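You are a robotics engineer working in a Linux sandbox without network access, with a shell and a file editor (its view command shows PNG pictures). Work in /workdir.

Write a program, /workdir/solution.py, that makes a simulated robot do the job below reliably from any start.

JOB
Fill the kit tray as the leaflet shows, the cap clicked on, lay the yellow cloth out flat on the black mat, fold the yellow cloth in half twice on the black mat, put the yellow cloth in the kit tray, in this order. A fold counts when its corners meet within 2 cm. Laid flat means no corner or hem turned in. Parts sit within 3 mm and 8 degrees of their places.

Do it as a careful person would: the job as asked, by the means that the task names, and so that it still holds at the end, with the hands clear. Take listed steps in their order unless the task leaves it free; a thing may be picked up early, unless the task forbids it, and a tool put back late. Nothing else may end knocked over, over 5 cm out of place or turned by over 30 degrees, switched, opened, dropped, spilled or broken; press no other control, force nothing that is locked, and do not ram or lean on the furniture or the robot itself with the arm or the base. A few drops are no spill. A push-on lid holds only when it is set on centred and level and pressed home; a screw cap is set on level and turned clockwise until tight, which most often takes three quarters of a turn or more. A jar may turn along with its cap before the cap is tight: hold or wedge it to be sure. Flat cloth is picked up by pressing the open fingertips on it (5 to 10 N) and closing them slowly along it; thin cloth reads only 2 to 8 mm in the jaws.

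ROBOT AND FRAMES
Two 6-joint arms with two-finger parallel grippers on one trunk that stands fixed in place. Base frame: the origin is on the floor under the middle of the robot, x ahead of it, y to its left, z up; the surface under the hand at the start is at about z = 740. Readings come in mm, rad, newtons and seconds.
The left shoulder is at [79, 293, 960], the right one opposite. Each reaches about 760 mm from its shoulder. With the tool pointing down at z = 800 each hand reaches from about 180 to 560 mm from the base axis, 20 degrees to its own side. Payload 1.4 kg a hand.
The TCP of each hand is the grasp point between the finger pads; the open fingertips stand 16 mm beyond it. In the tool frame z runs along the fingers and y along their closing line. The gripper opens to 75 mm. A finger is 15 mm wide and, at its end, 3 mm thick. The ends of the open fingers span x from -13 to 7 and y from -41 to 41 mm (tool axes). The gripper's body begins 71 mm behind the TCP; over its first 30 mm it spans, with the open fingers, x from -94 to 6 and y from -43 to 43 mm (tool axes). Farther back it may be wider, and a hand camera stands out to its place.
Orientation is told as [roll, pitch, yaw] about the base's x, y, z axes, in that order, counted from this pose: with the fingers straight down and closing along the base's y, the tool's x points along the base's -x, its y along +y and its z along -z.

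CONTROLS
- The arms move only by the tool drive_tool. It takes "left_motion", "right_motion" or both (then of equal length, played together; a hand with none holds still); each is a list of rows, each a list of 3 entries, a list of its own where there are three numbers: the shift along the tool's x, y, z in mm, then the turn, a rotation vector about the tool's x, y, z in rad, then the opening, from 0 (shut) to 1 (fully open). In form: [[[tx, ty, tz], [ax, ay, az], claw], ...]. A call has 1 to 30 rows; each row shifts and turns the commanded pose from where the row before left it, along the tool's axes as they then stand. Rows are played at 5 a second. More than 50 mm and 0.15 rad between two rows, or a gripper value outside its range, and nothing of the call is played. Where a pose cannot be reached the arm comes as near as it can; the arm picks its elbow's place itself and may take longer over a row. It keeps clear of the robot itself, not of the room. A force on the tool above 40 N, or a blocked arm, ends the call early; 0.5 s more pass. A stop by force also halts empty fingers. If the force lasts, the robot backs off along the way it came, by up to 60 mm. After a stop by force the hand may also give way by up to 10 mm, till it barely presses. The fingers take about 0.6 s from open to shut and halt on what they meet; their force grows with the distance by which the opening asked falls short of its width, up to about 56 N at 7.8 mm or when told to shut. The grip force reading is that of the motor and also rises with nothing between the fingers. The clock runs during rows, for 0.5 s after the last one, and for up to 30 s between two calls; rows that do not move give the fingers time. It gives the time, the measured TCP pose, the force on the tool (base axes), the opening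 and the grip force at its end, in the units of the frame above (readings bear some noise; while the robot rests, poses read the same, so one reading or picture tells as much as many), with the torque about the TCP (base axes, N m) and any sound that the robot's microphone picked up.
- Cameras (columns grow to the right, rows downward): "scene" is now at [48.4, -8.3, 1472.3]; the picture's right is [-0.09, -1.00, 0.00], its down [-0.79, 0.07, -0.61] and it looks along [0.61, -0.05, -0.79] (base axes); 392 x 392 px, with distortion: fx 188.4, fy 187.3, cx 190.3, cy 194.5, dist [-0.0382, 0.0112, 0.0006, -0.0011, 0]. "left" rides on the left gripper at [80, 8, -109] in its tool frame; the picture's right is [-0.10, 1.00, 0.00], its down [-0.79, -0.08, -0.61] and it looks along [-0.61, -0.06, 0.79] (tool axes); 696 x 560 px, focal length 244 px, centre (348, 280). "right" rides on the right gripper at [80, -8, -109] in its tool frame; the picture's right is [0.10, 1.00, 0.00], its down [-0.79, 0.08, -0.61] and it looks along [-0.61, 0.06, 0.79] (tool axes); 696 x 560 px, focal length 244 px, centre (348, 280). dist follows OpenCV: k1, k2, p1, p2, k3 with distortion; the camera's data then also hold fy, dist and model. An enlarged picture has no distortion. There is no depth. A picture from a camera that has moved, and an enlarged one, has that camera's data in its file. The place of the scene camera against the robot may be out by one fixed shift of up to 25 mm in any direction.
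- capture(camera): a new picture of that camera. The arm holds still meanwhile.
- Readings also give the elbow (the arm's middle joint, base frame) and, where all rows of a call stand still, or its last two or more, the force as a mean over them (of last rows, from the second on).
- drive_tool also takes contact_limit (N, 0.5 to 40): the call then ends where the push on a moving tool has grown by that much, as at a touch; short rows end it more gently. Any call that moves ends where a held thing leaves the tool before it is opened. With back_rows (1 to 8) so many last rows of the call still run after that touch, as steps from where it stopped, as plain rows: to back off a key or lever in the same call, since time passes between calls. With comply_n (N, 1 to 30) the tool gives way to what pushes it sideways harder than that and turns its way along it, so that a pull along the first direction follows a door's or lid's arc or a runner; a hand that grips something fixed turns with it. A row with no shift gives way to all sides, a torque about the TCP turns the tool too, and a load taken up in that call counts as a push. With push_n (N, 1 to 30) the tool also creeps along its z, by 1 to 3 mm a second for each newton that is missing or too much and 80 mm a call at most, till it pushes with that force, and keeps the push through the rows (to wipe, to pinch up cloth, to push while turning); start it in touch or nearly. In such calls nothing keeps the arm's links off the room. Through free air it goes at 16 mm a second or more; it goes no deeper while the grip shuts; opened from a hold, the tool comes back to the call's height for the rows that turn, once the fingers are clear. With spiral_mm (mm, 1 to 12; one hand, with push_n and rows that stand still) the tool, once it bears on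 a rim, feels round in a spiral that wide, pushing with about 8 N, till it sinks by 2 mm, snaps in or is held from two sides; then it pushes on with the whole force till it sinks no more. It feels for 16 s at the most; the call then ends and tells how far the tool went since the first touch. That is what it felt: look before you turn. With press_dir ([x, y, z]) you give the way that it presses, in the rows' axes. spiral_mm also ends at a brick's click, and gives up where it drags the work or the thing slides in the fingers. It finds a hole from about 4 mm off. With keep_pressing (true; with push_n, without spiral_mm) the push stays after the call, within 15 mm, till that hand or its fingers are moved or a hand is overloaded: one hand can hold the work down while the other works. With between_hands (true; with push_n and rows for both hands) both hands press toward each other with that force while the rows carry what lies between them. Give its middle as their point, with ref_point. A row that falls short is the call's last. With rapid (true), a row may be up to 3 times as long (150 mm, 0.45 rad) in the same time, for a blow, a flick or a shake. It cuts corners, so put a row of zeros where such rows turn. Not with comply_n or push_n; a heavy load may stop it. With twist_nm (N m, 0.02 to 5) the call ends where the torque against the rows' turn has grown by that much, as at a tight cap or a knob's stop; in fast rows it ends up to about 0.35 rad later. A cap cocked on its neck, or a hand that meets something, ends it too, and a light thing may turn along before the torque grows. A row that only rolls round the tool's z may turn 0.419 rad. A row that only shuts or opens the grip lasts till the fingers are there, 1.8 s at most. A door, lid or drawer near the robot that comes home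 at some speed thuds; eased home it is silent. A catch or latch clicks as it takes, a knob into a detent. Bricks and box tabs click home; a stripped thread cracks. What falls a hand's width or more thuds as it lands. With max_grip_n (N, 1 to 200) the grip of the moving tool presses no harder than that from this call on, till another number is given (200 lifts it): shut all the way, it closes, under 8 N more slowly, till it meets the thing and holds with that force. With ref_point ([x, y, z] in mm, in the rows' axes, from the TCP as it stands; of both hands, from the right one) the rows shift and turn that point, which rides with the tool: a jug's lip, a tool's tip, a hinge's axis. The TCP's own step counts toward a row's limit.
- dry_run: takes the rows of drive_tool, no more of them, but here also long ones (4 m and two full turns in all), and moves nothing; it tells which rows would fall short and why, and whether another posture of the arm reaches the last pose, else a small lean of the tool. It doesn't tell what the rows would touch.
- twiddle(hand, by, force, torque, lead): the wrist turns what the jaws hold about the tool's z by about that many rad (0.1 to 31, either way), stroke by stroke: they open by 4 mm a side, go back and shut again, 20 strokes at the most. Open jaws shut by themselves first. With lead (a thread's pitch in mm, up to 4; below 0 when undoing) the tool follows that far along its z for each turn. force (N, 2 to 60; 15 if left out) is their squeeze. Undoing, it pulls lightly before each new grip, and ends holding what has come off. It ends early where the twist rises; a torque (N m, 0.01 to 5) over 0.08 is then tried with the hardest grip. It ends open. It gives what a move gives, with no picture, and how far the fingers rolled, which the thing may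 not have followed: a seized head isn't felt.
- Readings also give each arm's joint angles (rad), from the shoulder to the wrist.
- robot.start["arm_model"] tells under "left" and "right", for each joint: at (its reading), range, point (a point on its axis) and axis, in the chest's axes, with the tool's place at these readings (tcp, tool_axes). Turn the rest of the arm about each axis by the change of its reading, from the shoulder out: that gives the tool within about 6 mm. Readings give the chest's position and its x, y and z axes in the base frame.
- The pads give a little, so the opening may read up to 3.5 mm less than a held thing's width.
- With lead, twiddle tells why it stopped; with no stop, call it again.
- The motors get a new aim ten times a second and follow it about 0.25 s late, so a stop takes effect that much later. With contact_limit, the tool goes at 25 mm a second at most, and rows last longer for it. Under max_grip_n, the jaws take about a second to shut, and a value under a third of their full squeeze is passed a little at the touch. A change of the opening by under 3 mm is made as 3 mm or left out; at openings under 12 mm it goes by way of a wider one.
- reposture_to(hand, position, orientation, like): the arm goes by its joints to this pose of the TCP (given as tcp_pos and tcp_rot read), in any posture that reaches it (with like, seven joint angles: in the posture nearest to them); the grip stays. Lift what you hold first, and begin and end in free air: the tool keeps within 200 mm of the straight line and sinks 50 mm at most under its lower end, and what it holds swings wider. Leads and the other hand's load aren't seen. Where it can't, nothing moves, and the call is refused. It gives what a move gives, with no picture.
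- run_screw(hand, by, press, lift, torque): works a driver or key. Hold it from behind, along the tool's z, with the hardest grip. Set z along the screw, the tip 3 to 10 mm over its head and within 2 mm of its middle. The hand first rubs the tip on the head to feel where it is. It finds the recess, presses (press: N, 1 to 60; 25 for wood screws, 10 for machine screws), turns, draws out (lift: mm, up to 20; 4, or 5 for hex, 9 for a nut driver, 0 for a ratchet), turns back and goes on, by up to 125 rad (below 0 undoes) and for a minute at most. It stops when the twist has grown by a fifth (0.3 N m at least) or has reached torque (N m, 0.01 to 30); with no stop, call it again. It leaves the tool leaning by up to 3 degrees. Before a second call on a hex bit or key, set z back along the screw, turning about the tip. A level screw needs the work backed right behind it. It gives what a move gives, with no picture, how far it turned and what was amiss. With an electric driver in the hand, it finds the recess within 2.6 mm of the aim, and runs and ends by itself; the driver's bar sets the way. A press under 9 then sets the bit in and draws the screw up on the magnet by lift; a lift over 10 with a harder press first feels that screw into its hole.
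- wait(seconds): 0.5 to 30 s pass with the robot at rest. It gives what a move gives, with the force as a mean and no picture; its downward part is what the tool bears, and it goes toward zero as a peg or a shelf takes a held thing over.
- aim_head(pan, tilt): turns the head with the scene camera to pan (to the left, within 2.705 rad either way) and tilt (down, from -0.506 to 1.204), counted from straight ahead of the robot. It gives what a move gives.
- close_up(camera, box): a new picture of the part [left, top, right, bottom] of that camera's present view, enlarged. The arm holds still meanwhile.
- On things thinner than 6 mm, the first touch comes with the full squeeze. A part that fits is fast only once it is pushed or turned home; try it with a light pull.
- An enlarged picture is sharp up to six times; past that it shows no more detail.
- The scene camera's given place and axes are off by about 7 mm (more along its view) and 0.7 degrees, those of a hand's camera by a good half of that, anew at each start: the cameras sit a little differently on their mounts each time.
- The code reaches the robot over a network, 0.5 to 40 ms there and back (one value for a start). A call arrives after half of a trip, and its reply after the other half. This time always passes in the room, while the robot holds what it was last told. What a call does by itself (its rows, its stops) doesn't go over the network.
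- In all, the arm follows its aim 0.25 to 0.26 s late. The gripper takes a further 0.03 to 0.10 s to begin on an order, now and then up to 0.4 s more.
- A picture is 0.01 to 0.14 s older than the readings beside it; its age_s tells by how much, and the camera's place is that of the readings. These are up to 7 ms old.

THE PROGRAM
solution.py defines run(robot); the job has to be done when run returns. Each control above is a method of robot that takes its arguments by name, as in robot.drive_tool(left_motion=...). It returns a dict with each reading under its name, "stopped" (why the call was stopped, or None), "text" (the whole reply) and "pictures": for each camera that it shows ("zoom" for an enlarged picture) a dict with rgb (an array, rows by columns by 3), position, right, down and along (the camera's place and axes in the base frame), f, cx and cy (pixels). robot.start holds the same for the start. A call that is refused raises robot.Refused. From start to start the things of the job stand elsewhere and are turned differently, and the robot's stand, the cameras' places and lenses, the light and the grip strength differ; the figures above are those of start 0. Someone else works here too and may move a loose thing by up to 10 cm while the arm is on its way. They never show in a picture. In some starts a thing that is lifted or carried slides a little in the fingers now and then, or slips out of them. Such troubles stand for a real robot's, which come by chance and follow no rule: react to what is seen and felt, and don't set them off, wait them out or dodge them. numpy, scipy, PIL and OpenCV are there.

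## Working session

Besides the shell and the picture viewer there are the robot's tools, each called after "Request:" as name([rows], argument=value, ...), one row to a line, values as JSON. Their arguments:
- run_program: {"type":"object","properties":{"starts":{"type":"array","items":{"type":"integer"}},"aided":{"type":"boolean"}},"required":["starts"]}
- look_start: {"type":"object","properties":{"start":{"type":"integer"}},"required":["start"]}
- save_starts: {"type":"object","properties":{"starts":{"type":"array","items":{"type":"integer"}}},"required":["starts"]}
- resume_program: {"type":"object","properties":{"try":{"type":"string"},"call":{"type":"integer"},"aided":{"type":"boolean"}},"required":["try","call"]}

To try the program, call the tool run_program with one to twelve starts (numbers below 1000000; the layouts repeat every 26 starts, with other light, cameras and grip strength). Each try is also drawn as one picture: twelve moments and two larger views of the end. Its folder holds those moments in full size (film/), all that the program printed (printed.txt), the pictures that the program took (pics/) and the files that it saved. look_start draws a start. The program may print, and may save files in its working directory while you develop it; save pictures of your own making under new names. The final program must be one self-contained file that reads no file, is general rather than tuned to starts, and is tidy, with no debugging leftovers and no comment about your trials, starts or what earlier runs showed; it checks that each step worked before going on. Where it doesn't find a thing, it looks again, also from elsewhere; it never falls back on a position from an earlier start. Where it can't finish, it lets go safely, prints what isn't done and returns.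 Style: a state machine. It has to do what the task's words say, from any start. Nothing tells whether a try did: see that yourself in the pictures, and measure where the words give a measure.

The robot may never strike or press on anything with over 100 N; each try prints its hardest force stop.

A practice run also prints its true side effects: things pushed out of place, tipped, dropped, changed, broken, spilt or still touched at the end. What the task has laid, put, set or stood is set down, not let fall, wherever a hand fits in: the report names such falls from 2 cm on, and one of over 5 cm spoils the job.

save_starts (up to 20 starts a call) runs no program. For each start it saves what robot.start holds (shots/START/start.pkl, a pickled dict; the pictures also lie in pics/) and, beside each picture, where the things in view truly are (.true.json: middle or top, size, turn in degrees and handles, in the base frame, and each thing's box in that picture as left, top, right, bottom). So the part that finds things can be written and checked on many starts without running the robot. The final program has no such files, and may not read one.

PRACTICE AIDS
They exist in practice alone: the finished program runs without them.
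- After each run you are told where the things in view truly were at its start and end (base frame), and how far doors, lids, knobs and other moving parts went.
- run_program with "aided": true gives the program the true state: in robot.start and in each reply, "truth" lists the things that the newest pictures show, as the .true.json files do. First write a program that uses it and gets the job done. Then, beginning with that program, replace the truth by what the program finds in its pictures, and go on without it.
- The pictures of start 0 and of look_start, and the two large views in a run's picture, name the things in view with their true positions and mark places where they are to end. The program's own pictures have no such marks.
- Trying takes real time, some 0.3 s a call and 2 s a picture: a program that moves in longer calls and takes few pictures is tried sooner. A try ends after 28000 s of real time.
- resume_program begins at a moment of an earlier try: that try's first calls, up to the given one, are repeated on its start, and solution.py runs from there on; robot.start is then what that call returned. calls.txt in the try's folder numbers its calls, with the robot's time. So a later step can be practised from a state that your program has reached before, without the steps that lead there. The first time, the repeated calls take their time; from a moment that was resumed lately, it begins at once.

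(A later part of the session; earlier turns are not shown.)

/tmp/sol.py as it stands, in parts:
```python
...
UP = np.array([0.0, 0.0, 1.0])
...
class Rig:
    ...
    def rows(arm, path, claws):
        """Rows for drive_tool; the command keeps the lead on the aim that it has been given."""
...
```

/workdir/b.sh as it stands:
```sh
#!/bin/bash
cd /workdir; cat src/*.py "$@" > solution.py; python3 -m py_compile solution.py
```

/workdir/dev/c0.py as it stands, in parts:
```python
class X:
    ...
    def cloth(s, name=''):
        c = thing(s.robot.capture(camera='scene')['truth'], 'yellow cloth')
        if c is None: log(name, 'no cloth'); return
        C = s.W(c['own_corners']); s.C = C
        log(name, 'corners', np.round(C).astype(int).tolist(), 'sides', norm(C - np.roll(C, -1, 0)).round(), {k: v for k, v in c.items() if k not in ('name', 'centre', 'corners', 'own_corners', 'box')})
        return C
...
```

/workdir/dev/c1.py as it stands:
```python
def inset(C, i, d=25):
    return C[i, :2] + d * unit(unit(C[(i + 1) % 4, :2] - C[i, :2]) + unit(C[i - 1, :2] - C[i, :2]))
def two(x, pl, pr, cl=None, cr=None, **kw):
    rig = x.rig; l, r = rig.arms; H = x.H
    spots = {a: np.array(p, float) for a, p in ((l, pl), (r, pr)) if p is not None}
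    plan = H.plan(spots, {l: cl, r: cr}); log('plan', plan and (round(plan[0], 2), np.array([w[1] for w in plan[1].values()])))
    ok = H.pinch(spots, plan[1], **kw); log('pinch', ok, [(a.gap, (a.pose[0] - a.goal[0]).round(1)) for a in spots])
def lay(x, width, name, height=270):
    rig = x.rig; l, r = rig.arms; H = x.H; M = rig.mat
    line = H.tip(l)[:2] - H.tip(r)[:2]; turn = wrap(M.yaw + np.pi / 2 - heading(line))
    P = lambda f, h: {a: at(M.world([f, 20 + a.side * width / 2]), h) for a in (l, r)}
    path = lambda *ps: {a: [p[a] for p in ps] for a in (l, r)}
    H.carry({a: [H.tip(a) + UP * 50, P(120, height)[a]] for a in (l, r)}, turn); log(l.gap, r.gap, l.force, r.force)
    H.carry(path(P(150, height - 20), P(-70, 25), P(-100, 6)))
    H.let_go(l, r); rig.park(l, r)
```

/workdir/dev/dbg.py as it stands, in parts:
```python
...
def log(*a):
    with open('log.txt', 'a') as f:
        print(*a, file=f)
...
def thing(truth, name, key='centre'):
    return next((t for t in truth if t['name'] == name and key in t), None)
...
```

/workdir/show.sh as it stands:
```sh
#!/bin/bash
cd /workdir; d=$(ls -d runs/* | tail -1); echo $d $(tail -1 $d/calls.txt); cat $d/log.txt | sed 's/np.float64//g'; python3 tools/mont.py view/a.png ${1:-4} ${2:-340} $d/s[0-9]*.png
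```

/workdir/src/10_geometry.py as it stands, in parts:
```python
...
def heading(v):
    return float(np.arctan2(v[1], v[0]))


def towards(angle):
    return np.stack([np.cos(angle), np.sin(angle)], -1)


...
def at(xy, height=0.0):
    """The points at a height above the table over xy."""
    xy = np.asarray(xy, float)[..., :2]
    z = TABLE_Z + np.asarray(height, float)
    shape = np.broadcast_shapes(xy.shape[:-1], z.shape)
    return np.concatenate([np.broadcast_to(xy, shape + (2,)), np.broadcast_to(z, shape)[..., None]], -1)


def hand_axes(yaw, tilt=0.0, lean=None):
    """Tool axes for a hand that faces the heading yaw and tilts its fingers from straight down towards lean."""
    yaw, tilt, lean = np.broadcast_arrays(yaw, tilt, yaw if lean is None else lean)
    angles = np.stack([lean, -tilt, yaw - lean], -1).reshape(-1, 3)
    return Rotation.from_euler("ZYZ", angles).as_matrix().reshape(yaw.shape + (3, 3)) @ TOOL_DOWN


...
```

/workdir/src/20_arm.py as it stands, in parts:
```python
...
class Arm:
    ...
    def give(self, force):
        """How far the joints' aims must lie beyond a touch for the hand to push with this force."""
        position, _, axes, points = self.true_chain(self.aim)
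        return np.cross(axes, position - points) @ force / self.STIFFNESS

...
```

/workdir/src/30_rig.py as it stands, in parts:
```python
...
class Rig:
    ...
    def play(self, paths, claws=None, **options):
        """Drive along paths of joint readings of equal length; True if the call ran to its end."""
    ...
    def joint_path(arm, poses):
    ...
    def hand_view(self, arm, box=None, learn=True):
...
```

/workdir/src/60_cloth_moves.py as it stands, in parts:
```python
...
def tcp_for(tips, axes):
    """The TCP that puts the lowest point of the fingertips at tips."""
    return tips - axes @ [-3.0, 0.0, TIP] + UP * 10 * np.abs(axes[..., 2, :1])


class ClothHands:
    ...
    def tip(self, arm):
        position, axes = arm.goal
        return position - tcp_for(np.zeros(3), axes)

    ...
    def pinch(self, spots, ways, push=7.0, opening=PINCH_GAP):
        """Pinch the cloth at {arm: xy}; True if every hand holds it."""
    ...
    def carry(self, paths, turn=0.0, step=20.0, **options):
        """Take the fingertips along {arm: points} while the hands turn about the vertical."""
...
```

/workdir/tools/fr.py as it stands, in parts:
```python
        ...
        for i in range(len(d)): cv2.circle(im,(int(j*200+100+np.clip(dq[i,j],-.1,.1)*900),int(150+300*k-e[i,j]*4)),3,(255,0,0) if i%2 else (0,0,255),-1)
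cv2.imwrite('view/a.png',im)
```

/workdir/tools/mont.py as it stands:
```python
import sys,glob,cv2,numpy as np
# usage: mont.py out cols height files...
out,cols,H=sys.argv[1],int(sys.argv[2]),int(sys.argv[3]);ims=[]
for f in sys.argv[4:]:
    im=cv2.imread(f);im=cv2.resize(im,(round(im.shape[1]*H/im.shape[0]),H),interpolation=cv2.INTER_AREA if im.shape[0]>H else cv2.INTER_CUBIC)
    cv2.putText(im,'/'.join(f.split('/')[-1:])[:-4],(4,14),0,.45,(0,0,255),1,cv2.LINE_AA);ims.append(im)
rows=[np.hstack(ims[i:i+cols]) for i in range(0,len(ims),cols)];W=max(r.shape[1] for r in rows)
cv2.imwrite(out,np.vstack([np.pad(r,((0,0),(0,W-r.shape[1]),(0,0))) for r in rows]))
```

Request:
run_program(starts=[0,1,8,13,22,23], aided=true)

```text
start 0: the program crashed; ended at 178 s after 107 calls; force stops 0; side effects: none; picture: runs/028_start0/film.png
truly, at the start (base frame, mm): screen spray middle [591.0, -108.0, 784.0], turned 45.0 degrees; dust brush middle [651.0, -20.0, 776.0], turned -88.0 degrees; swab tube middle [415.0, -90.0, 773.0], turned 63.0 degrees; spray cap middle [590.0, -185.0, 753.0], turned 167.0 degrees; yellow cloth middle [351.0, 150.0, 757.0], its own corners [[366.0, 262.0, 742.0], [384.0, 178.0, 741.0], [425.0, 74.0, 741.0], [253.0, 154.0, 741.0]], 32% lying open; black mat top [422.0, -135.0, 740.0], turned -90.0 degrees; kit tray top [545.0, 154.0, 744.0], turned -90.0 degrees; kit tray middle [545.0, 185.0, 755.0], turned -90.0 degrees; thumb nut middle [555.0, -355.0, 745.0], turned -90.0 degrees; thumb nut middle [607.0, -355.0, 745.0], turned -90.0 degrees
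truly, at the end (base frame, mm): screen spray middle [320.0, -468.0, 784.0], turned -6.0 degrees; dust brush middle [478.0, -403.0, 776.0], turned -127.0 degrees; swab tube middle [482.0, -473.0, 773.0], turned 13.0 degrees; spray cap middle [403.0, -471.0, 753.0], turned 129.0 degrees; yellow cloth middle [350.0, 150.0, 757.0], its own corners [[374.0, 267.0, 741.0], [384.0, 178.0, 741.0], [425.0, 72.0, 741.0], [245.0, 151.0, 741.0]], 33% lying open; black mat top [422.0, -135.0, 740.0], turned -90.0 degrees; kit tray top [545.0, 154.0, 744.0], turned -90.0 degrees; kit tray middle [545.0, 185.0, 755.0], turned -90.0 degrees
Traceback (most recent call last):
  File "solution.py", line 1194, in run
    flatten(x); log(time.time() - t)
    ~~~~~~~^^^
  File "solution.py", line 1188, in flatten
    pa, pb = pair; two(x, pa, pb)
                   ~~~^^^^^^^^^^^
  File "solution.py", line 1076, in two
    ok = H.pinch(spots, plan[1], **kw); log('pinch', ok, [(a.gap, (a.pose[0] - a.goal[0]).round(1)) for a in spots])
  File "solution.py", line 954, in pinch
    rig.swing({arm: rig.joint_path(arm, [pose])[0] for arm, pose in poses(60).items()},
    ~~~~~~~~~^^^^^^^^^^^^^^^^^^^^^^^^^^^^^^^^^^^^^^^^^^^^^^^^^^^^^^^^^^^^^^^^^^^^^^^^^^
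  File "solution.py", line 650, in swing
    raise Trouble("an arm was stopped on its way: " + str(self.reply["stopped"]))
<run_path>.Trouble: an arm was stopped on its way: None

start 1: the program crashed; ended at 306 s after 162 calls; force stops 0; side effects: none; picture: runs/028_start1/film.png
truly, at the start (base frame, mm): screen spray middle [452.0, 51.0, 784.0], turned -21.0 degrees; dust brush middle [631.0, -18.0, 776.0], turned -145.0 degrees; swab tube middle [613.0, 40.0, 773.0], turned 82.0 degrees; spray cap middle [372.0, 131.0, 753.0], turned -147.0 degrees; yellow cloth middle [282.0, 377.0, 756.0], its own corners [[271.0, 496.0, 742.0], [249.0, 396.0, 741.0], [366.0, 311.0, 741.0], [185.0, 366.0, 738.0]], 33% lying open; black mat top [372.0, 65.0, 740.0], turned -90.0 degrees; kit tray top [495.0, 354.0, 744.0], turned -90.0 degrees; thumb nut middle [505.0, -155.0, 745.0], turned -90.0 degrees; face plate middle [585.0, -270.0, 755.0], turned -90.0 degrees; kit tray middle [495.0, 385.0, 755.0], turned -90.0 degrees; terminal case middle [585.0, -445.0, 766.0], turned -90.0 degrees; panel rest middle [585.0, -270.0, 746.0], turned -90.0 degrees; thumb nut middle [557.0, -155.0, 745.0], turned -90.0 degrees; keyboard unit middle [522.0, -597.0, 745.0], turned -88.0 degrees; thumb nut middle [609.0, -155.0, 745.0], turned -90.0 degrees; display unit middle [612.0, -597.0, 744.0], turned -92.0 degrees
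truly, at the end (base frame, mm): screen spray middle [346.0, -274.0, 784.0], turned -59.0 degrees; dust brush middle [351.0, -205.0, 776.0], turned -157.0 degrees; swab tube middle [428.0, -204.0, 773.0], turned 64.0 degrees; spray cap middle [432.0, -275.0, 753.0], turned 164.0 degrees; yellow cloth middle [413.0, 134.0, 749.0], its own corners [[472.0, 123.0, 741.0], [474.0, 184.0, 755.0], [269.0, 146.0, 758.0], [470.0, 196.0, 741.0]], 40% lying open; black mat top [372.0, 65.0, 740.0], turned -90.0 degrees; kit tray top [495.0, 354.0, 744.0], turned -90.0 degrees; kit tray middle [495.0, 385.0, 755.0], turned -90.0 degrees; thumb nut middle [505.0, -155.0, 745.0], turned -90.0 degrees; thumb nut middle [557.0, -155.0, 745.0], turned -90.0 degrees; care kit leaflet middle [808.0, 125.0, 873.0], turned -96.0 degrees; thumb nut middle [609.0, -155.0, 745.0], turned -90.0 degrees; thumb nut middle [661.0, -155.0, 745.0], turned -90.0 degrees; face plate middle [585.0, -270.0, 755.0], turned -90.0 degrees; panel rest middle [585.0, -270.0, 746.0], turned -90.0 degrees
Traceback (most recent call last):
  File "solution.py", line 1194, in run
    flatten(x); log(time.time() - t)
    ~~~~~~~^^^
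  File "solution.py", line 1188, in flatten
    pa, pb = pair; two(x, pa, pb)
                   ~~~^^^^^^^^^^^
  File "solution.py", line 1076, in two
    ok = H.pinch(spots, plan[1], **kw); log('pinch', ok, [(a.gap, (a.pose[0] - a.goal[0]).round(1)) for a in spots])
  File "solution.py", line 954, in pinch
    rig.swing({arm: rig.joint_path(arm, [pose])[0] for arm, pose in poses(60).items()},
    ~~~~~~~~~^^^^^^^^^^^^^^^^^^^^^^^^^^^^^^^^^^^^^^^^^^^^^^^^^^^^^^^^^^^^^^^^^^^^^^^^^^
  File "solution.py", line 650, in swing
    raise Trouble("an arm was stopped on its way: " + str(self.reply["stopped"]))
<run_path>.Trouble: an arm was stopped on its way: None

start 8: the program crashed; ended at 160 s after 90 calls; force stops 0; side effects: none; picture: runs/028_start8/film.png
truly, at the start (base frame, mm): screen spray middle [649.0, -218.0, 784.0], turned 125.0 degrees; dust brush middle [503.0, -259.0, 776.0], turned 79.0 degrees; swab tube middle [568.0, -77.0, 773.0], turned 95.0 degrees; spray cap middle [413.0, -80.0, 753.0], turned 53.0 degrees; yellow cloth middle [354.0, 11.0, 758.0], its own corners [[311.0, 114.0, 741.0], [366.0, 36.0, 741.0], [449.0, 2.0, 745.0], [270.0, -38.0, 741.0]], 30% lying open; black mat top [422.0, -235.0, 740.0], turned -90.0 degrees; kit tray top [545.0, 54.0, 744.0], turned -90.0 degrees; kit tray middle [545.0, 85.0, 755.0], turned -90.0 degrees; thumb nut middle [555.0, -455.0, 745.0], turned -90.0 degrees; thumb nut middle [607.0, -455.0, 745.0], turned -90.0 degrees
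truly, at the end (base frame, mm): screen spray middle [481.0, -501.0, 785.0], turned 91.0 degrees; dust brush middle [509.0, -358.0, 751.0], turned -155.0 degrees; swab tube middle [484.0, -574.0, 774.0], turned 40.0 degrees; spray cap middle [416.0, -590.0, 758.0], turned -1.0 degrees; yellow cloth middle [418.0, -493.0, 747.0], its own corners [[379.0, -336.0, 742.0], [514.0, -415.0, 741.0], [415.0, -622.0, 741.0], [392.0, -529.0, 741.0]], 55% lying open; black mat top [422.0, -235.0, 740.0], turned -90.0 degrees; kit tray top [545.0, 54.0, 744.0], turned -90.0 degrees
Traceback (most recent call last):
  File "solution.py", line 1194, in run
    flatten(x); log(time.time() - t)
    ~~~~~~~^^^
  File "solution.py", line 1179, in flatten
    o, cs, C = look(x, 'start', at(M.world([[-200, 100], [-200, 480], [150, 100], [150, 480]])))
               ~~~~^^^^^^^^^^^^^^^^^^^^^^^^^^^^^^^^^^^^^^^^^^^^^^^^^^^^^^^^^^^^^^^^^^^^^^^^^^^^^
  File "solution.py", line 1088, in look
    v = rig.scene_view(np.vstack([at(o + d) for d in box_corners([12, 12])])); o = cloth_outline(v); cs = find_corners(o); C = x.cloth(name)
                                     ~~^~~
TypeError: unsupported operand type(s) for +: 'NoneType' and 'float'

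start 13: the program ran to its end; ended at 338 s after 191 calls; force stops 0; side effects: none; picture: runs/028_start13/film.png
truly, at the start (base frame, mm): screen spray middle [407.0, -13.0, 784.0], turned 120.0 degrees; dust brush middle [551.0, -151.0, 776.0], turned 142.0 degrees; swab tube middle [470.0, -336.0, 773.0], turned 63.0 degrees; spray cap middle [453.0, -243.0, 753.0], turned -48.0 degrees; yellow cloth middle [464.0, 111.0, 759.0], its own corners [[529.0, 198.0, 741.0], [495.0, 108.0, 741.0], [487.0, 7.0, 741.0], [389.0, 159.0, 741.0]], 29% lying open; black mat top [344.0, -111.0, 740.0], turned -135.0 degrees; kit tray top [636.0, 6.0, 744.0], turned -135.0 degrees; face plate middle [258.0, -499.0, 755.0], turned -135.0 degrees; panel rest middle [258.0, -499.0, 746.0], turned -135.0 degrees; thumb nut middle [320.0, -397.0, 745.0], turned -135.0 degrees; thumb nut middle [356.0, -434.0, 745.0], turned -135.0 degrees; thumb nut middle [283.0, -361.0, 745.0], turned -135.0 degrees; thumb nut middle [393.0, -471.0, 745.0], turned -135.0 degrees; encoder knob middle [375.0, -573.0, 747.0], turned -135.0 degrees; encoder knob middle [332.0, -615.0, 747.0], turned -135.0 degrees; terminal case middle [134.0, -622.0, 766.0], turned -135.0 degrees
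truly, at the end (base frame, mm): screen spray middle [589.0, 9.0, 787.0], turned 135.0 degrees; dust brush middle [638.0, 57.0, 780.0], turned 162.0 degrees; swab tube middle [470.0, -336.0, 773.0], turned 63.0 degrees; spray cap middle [453.0, -243.0, 753.0], turned -48.0 degrees; yellow cloth middle [451.0, -154.0, 747.0], its own corners [[557.0, -65.0, 741.0], [541.0, -189.0, 742.0], [325.0, -274.0, 741.0], [377.0, -88.0, 741.0]], 51% lying open; black mat top [344.0, -111.0, 740.0], turned -135.0 degrees; kit tray top [636.0, 6.0, 744.0], turned -135.0 degrees; terminal case middle [134.0, -622.0, 766.0], turned -135.0 degrees; face plate middle [258.0, -499.0, 755.0], turned -135.0 degrees; panel rest middle [258.0, -499.0, 746.0], turned -135.0 degrees; encoder knob middle [332.0, -615.0, 747.0], turned -135.0 degrees; thumb nut middle [283.0, -361.0, 745.0], turned -135.0 degrees; thumb nut middle [320.0, -397.0, 745.0], turned -135.0 degrees; keyboard unit middle [-18.0, -685.0, 745.0], turned -133.0 degrees; thumb nut middle [356.0, -434.0, 745.0], turned -135.0 degrees; encoder knob middle [375.0, -573.0, 747.0], turned -135.0 degrees

start 22: the program crashed; ended at 210 s after 113 calls; force stops 0; side effects: none; picture: runs/028_start22/film.png
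truly, at the start (base frame, mm): screen spray middle [590.0, -242.0, 784.0], turned -37.0 degrees; dust brush middle [560.0, -101.0, 776.0], turned -133.0 degrees; swab tube middle [423.0, -211.0, 773.0], turned 34.0 degrees; spray cap middle [349.0, -139.0, 753.0], turned 133.0 degrees; yellow cloth middle [325.0, 54.0, 757.0], its own corners [[301.0, 165.0, 741.0], [338.0, 75.0, 741.0], [399.0, 17.0, 761.0], [236.0, 42.0, 741.0]], 29% lying open; black mat top [372.0, -185.0, 740.0], turned -90.0 degrees; kit tray top [495.0, 104.0, 744.0], turned -90.0 degrees; kit tray middle [495.0, 135.0, 755.0], turned -90.0 degrees; thumb nut middle [505.0, -405.0, 745.0], turned -90.0 degrees
truly, at the end (base frame, mm): screen spray middle [350.0, -451.0, 784.0], turned -69.0 degrees; dust brush middle [429.0, -451.0, 776.0], turned -175.0 degrees; swab tube middle [353.0, -524.0, 773.0], turned -17.0 degrees; spray cap middle [432.0, -525.0, 753.0], turned 74.0 degrees; yellow cloth middle [320.0, 57.0, 756.0], its own corners [[304.0, 171.0, 741.0], [339.0, 78.0, 741.0], [395.0, 29.0, 745.0], [220.0, 35.0, 741.0]], 30% lying open; black mat top [372.0, -185.0, 740.0], turned -90.0 degrees; kit tray top [495.0, 104.0, 744.0], turned -90.0 degrees; kit tray middle [495.0, 135.0, 755.0], turned -90.0 degrees
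Traceback (most recent call last):
  File "solution.py", line 1194, in run
    flatten(x); log(time.time() - t)
    ~~~~~~~^^^
  File "solution.py", line 1188, in flatten
    pa, pb = pair; two(x, pa, pb)
                   ~~~^^^^^^^^^^^
  File "solution.py", line 1076, in two
    ok = H.pinch(spots, plan[1], **kw); log('pinch', ok, [(a.gap, (a.pose[0] - a.goal[0]).round(1)) for a in spots])
  File "solution.py", line 954, in pinch
    rig.swing({arm: rig.joint_path(arm, [pose])[0] for arm, pose in poses(60).items()},
    ~~~~~~~~~^^^^^^^^^^^^^^^^^^^^^^^^^^^^^^^^^^^^^^^^^^^^^^^^^^^^^^^^^^^^^^^^^^^^^^^^^^
  File "solution.py", line 650, in swing
    raise Trouble("an arm was stopped on its way: " + str(self.reply["stopped"]))
<run_path>.Trouble: an arm was stopped on its way: None

start 23: the program crashed; ended at 25 s after 25 calls; force stops 0; side effects: none; picture: runs/028_start23/film.png
truly, at the start (base frame, mm): screen spray middle [567.0, -277.0, 784.0], turned 59.0 degrees; dust brush middle [495.0, -146.0, 776.0], turned 145.0 degrees; swab tube middle [615.0, -99.0, 773.0], turned -67.0 degrees; spray cap middle [529.0, -403.0, 753.0], turned -86.0 degrees; yellow cloth middle [413.0, 120.0, 757.0], its own corners [[423.0, 237.0, 741.0], [435.0, 137.0, 741.0], [498.0, 65.0, 758.0], [335.0, 93.0, 741.0]], 32% lying open; black mat top [472.0, -185.0, 740.0], turned -90.0 degrees; kit tray top [595.0, 104.0, 744.0], turned -90.0 degrees; kit tray middle [595.0, 135.0, 755.0], turned -90.0 degrees
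truly, at the end (base frame, mm): screen spray middle [567.0, -277.0, 784.0], turned 59.0 degrees; dust brush middle [495.0, -146.0, 776.0], turned 145.0 degrees; swab tube middle [615.0, -99.0, 773.0], turned -67.0 degrees; spray cap middle [529.0, -403.0, 753.0], turned -86.0 degrees; yellow cloth middle [413.0, 120.0, 757.0], its own corners [[423.0, 237.0, 741.0], [435.0, 137.0, 741.0], [498.0, 65.0, 758.0], [335.0, 93.0, 741.0]], 32% lying open; black mat top [472.0, -185.0, 740.0], turned -90.0 degrees; kit tray top [595.0, 104.0, 744.0], turned -90.0 degrees
Traceback (most recent call last):
  File "solution.py", line 1193, in run
    t = time.time(); x = Y(robot); clear_parts(x); save_state(x.rig, 'state.pkl'); log('cleared at call', x.robot.n, time.time() - t)
                         ~^^^^^^^
  File "solution.py", line 1125, in __init__
    rig.locate_fingers(arm); s.views += rig.calibrate(arm); rig.park(arm)
    ~~~~~~~~~~~~~~~~~~^^^^^
  File "solution.py", line 792, in locate_fingers
    raise Trouble(f"the {arm.name} camera does not show its fingertips")
<run_path>.Trouble: the left camera does not show its fingertips
```

```bash
cd /workdir; cat > rows.sh <<'E'
#!/bin/bash
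# one row of pictures for each try of a run
cd /workdir; python3 - "$@" <<'P'
import sys,glob,cv2,numpy as np
n=sys.argv[1];H=int(sys.argv[2]) if len(sys.argv)>2 else 200;pat=sys.argv[3] if len(sys.argv)>3 else 's[0-9]*.png';rows=[]
for d in sorted(glob.glob(f'runs/{n}*')):
    ims=[]
    for f in sorted(glob.glob(d+'/'+pat))[:10]:
        im=cv2.imread(f);im=cv2.resize(im,(round(im.shape[1]*H/im.shape[0]),H),interpolation=cv2.INTER_AREA);cv2.putText(im,d.split('start')[1]+' '+f.split('_')[-1][:-4],(3,12),0,.42,(255,255,0),1,cv2.LINE_AA);ims.append(im)
    if ims: rows.append(np.hstack(ims))
W=max(r.shape[1] for r in rows);cv2.imwrite('view/a.png',np.vstack([np.pad(r,((0,0),(0,W-r.shape[1]),(0,0))) for r in rows]))
P
E
chmod +x rows.sh; ./rows.sh 028; for d in runs/028*; do echo == $d; grep -v -e '^plan' -e area $d/log.txt | sed "s/np.float64//g; s/corners.*sides//; s/'top_z': //; s/'lies_open': //; s/array//g" | tr -s ' ' | tr '\n' ';'; echo; done
```

```text
== runs/028_start0
cleared at call 89 120.38246202468872;start [ 86. 112. 190. 156.] {802.0, 0.32};pinch False [(0.0, ([0.2, 0.7, 3. ]))];op0 [ 90. 114. 197. 173.] {795.0, 0.33};pair 1.91 [432.1 211.27] [263.11 145.52] 181.0;
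== runs/028_start1
cleared at call 90 123.68645071983337;start [102. 145. 189. 156.] {798.0, 0.33};pinch True [(2.1, ([-0.9, -0.1, 0.7]))]; far -240; hang [149. 203. 210. 150.] {1090.0, 0.13};op0 [148. 185. 209. 145.] {766.0, 0.46};pair 2.54 [356.97 219.39] [283.15 -23.52] 254.0;pinch False [(1.7, ([ 0.7, -0.2, 1.7])), (0.0, ([-2.3, -0.9, 3.1]))];op1 [148. 203. 231. 144.] {765.0, 0.47};pair 2.51 [339.05 204.93] [272.49 -12.82] 228.0;pinch False [(0.0, ([-1.4, -1.1, 1.4])), (1.5, ([-4.3, 2.1, 2.9]))];op2 [148. 208. 235. 144.] {761.0, 0.48};pair 2.48 [437.12 36.39] [398.1 255.85] 223.0;pinch True [(2.3, ([-1.2, -1.2, 1.2])), (2.1, ([-2.3, -0.1, 3.2]))]; up 210 -115 1.7 0.0; hang [140. 244. 210. 167.] {1056.0, 0.14};op3 [ 63. 209. 208. 73.] {774.0, 0.4};pair 2.32 [499.28 193.58] [279.62 128.14] 229.0;
== runs/028_start13
left standing spray cap;left standing swab tube;cleared at call 74 102.79167795181274;start [ 97. 101. 181. 145.] {794.0, 0.29};pinch False [(0.4, ([-1.8, 0.4, 3.3]))];op0 [ 98. 106. 188. 161.] {795.0, 0.3};pair 2.07 [488.23 -10.43] [568.85 147.05] 177.0;pinch False [(2.3, ([-1.1, -1.8, 4.5])), (0.0, ([0.9, 1.5, 1.4]))];op1 [ 93. 93. 185. 157.] {783.0, 0.31};pair 2.06 [490.42 -7.45] [548.39 174.93] 191.0;pinch True [(2.7, ([-2.1, -3.1, 5.1])), (2.0, ([ 0.8, -3. , 0.7]))]; up 210 -115 2.7 2.0; hang [161. 206. 190. 184.] {1062.0, 0.19};op2 [122. 212. 175. 159.] {783.0, 0.43};pair 1.58 [ 383.84 -111.35] [ 352.5 -282.34] 174.0;pinch False [(0.0, ([ 2.3, -2.8, 4.9])), (1.6, ([-1.5, 0.6, 0. ]))];op3 [120. 216. 176. 160.] {781.0, 0.45};pair 2.8 [ 348.98 -278.6 ] [ 560.02 -156.63] 244.0;pinch False [(0.0, ([ 5.3, -3.2, 9.7])), (0.0, ([-0.5, 0.8, 0.3]))];op4 [127. 224. 179. 173.] {769.0, 0.47};pair 2.96 [ 333.22 -277.07] [ 539.66 -192.93] 223.0;pinch False [(0.0, ([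 6.1, -1.6, 9.7])), (0.0, ([-1. , 0.4, 0.2]))];op5 [124. 228. 187. 178.] {767.0, 0.5};pair 3.02 [ 332.44 -284.55] [ 542.67 -200.9 ] 226.0;pinch False [(0.0, ([ 7.6, -0.6, 6.5])), (0.0, ([-0.6, 0.7, 0. ]))];end [125. 232. 193. 181.] {766.0, 0.51};417.3022871017456;
== runs/028_start22
cleared at call 89 116.13984870910645;start [ 97. 87. 166. 139.] {802.0, 0.29};pinch True [(2.0, ([1.2, 0.7, 2.3]))]; far -190; hang [ 98. 85. 176. 151.] {804.0, 0.31};op0 [ 99. 75. 175. 160.] {805.0, 0.3};pair 1.91 [341.14 164.02] [228.48 60.57] 153.0;
== runs/028_start23

== runs/028_start8
cleared at call 89 171.81087923049927;grep: runs/028_start23/log.txt: No such file or directory
```

```bash
cd /workdir; cat >> dev/dbg.py <<'E'
def guard(fn):
    def run(robot):
        import traceback
        try: fn(robot)
        except Exception: log('CRASH', traceback.format_exc()[-700:])
    return run
E
cat > dev/c2.py <<'E'
@guard
def run(robot):
    x = X(robot, '/workdir/runs/009_start14/state.pkl'); rig = x.rig; l, r = rig.arms; H = x.H
    C = x.cloth(); d = towards(np.radians(25)); home = C[3, :2].copy()
    for rep, ang, opening, push in itertools.product((0,), (0, 45, 90), (30, 45, 60), (5, 9)):
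        c = thing(x.robot.capture(camera='scene')['truth'], 'yellow cloth'); C = x.W(c['own_corners'])
        ins = (opening / 2 + 6) * (1.25 if ang == 45 else 1); p = C[3, :2] + d * ins; yaw = heading(d) - np.pi / 2 + np.radians(ang); R = hand_axes(yaw)
        H.pinch({l: p}, {l: (0, yaw, R, None)}, push, opening); g = l.gap; x.n += 1
        H.carry({l: [at(p, 30)]})
        v = rig.hand_view(l, [268, 215, 428, 335], learn=False); cv2.imwrite(f's{x.n:02d}_{ang}-{opening}-{push}.png', v.rgb[..., ::-1].astype(np.uint8))
        c = thing(x.robot.capture(camera='scene')['truth'], 'yellow cloth'); C2 = x.W(c['own_corners'])
        log(ang, opening, push, 'gap', g, l.gap, 'corner', C[3].round(), C2[3].round())
        p = home + d * (ins + opening / 2 - 4) if l.gap > .8 else p
        H.carry({l: [at(p, 3)]}); rig.play({l: [l.aim + l.give(-UP * 3)] * 2})
        if l.gap > .8: q = rig.joint_path(l, [(tcp_for(at(p - d * opening / 2 * (ang < 60), 2), R), R)])[0]; rig.play({l: np.linspace(l.aim, q + l.give(-UP * 3), 6)[1:]}, {l: np.linspace(0, opening / 75, 6)[1:]})
        H.carry({l: [at(H.tip(l), 60)]})
E
./b.sh dev/dbg.py dev/c0.py dev/c1.py dev/c3.py dev/c2.py
```

```text
(no output)
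```

Request:
resume_program(try="runs/023_start14", call=109, aided=true)

```text
start 14: the program ran to its end; ended at 471 s after 259 calls; force stops 0; side effects: none; picture: runs/029_start14/film.png
truly, at the start (base frame, mm): screen spray middle [640.0, -219.0, 784.0], turned -47.0 degrees; dust brush middle [585.0, -173.0, 776.0], turned 101.0 degrees; swab tube middle [591.0, -88.0, 773.0], turned 122.0 degrees; spray cap middle [489.0, -113.0, 753.0], turned 57.0 degrees; yellow cloth middle [362.0, 198.0, 759.0], its own corners [[320.0, 298.0, 741.0], [368.0, 220.0, 741.0], [449.0, 172.0, 757.0], [278.0, 156.0, 741.0]], 30% lying open; black mat top [422.0, -135.0, 740.0], turned -90.0 degrees; kit tray top [545.0, 154.0, 744.0], turned -90.0 degrees; kit tray middle [545.0, 185.0, 755.0], turned -90.0 degrees; thumb nut middle [555.0, -355.0, 745.0], turned -90.0 degrees; thumb nut middle [607.0, -355.0, 745.0], turned -90.0 degrees; face plate middle [635.0, -470.0, 755.0], turned -90.0 degrees; panel rest middle [635.0, -470.0, 746.0], turned -90.0 degrees
truly, at the end (base frame, mm): screen spray middle [370.0, -478.0, 784.0], turned -85.0 degrees; dust brush middle [298.0, -479.0, 776.0], turned 49.0 degrees; swab tube middle [359.0, -549.0, 773.0], turned 61.0 degrees; spray cap middle [300.0, -551.0, 753.0], turned -3.0 degrees; yellow cloth middle [345.0, 155.0, 749.0], its own corners [[249.0, 213.0, 741.0], [369.0, 252.0, 741.0], [449.0, 111.0, 741.0], [289.0, 173.0, 746.0]], 45% lying open; black mat top [422.0, -135.0, 740.0], turned -90.0 degrees; kit tray top [545.0, 154.0, 744.0], turned -90.0 degrees; kit tray middle [545.0, 185.0, 755.0], turned -90.0 degrees
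```

```bash
cd /workdir; ./show.sh 6 180
```

```text
runs/029_start14 368 470.7 s drive_tool
 corners [[318, 321, 741], [366, 243, 741], [447, 195, 757], [276, 179, 741]] sides [ 92.  96. 172. 148.] {'top_z': 803.0, 'lies_open': 0.3}
0 30 5 gap 2.1 2.1 corner [276. 179. 741.] [290. 180. 758.]
0 30 9 gap 2.2 2.2 corner [270. 169. 741.] [284. 174. 759.]
0 45 5 gap 2.4 2.4 corner [271. 173. 741.] [289. 179. 760.]
0 45 9 gap 2.3 2.3 corner [276. 177. 741.] [299. 183. 761.]
0 60 5 gap 2.3 2.3 corner [280. 174. 741.] [306. 187. 760.]
0 60 9 gap 3.2 3.2 corner [271. 178. 741.] [297. 189. 761.]
45 30 5 gap 1.9 1.8 corner [272. 178. 741.] [271. 184. 756.]
45 30 9 gap 2.3 2.3 corner [256. 166. 751.] [268. 164. 763.]
45 45 5 gap 2.8 2.8 corner [269. 162. 745.] [277. 168. 766.]
45 45 9 gap 2.5 2.5 corner [277. 186. 741.] [289. 199. 779.]
45 60 5 gap 3.7 3.7 corner [282. 189. 749.] [305. 213. 794.]
45 60 9 gap 3.6 3.6 corner [298. 210. 741.] [329. 231. 741.]
90 30 5 gap 1.8 1.8 corner [318. 236. 741.] [314. 232. 741.]
90 30 9 gap 1.6 1.6 corner [288. 182. 741.] [289. 180. 741.]
90 45 5 gap 2.3 2.3 corner [286. 185. 741.] [281. 180. 775.]
90 45 9 gap 2.3 2.3 corner [290. 187. 744.] [282. 192. 750.]
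90 60 5 gap 2.4 2.4 corner [284. 190. 747.] [283. 189. 750.]
90 60 9 gap 3.0 3.0 corner [284. 190. 745.] [283. 194. 749.]
```

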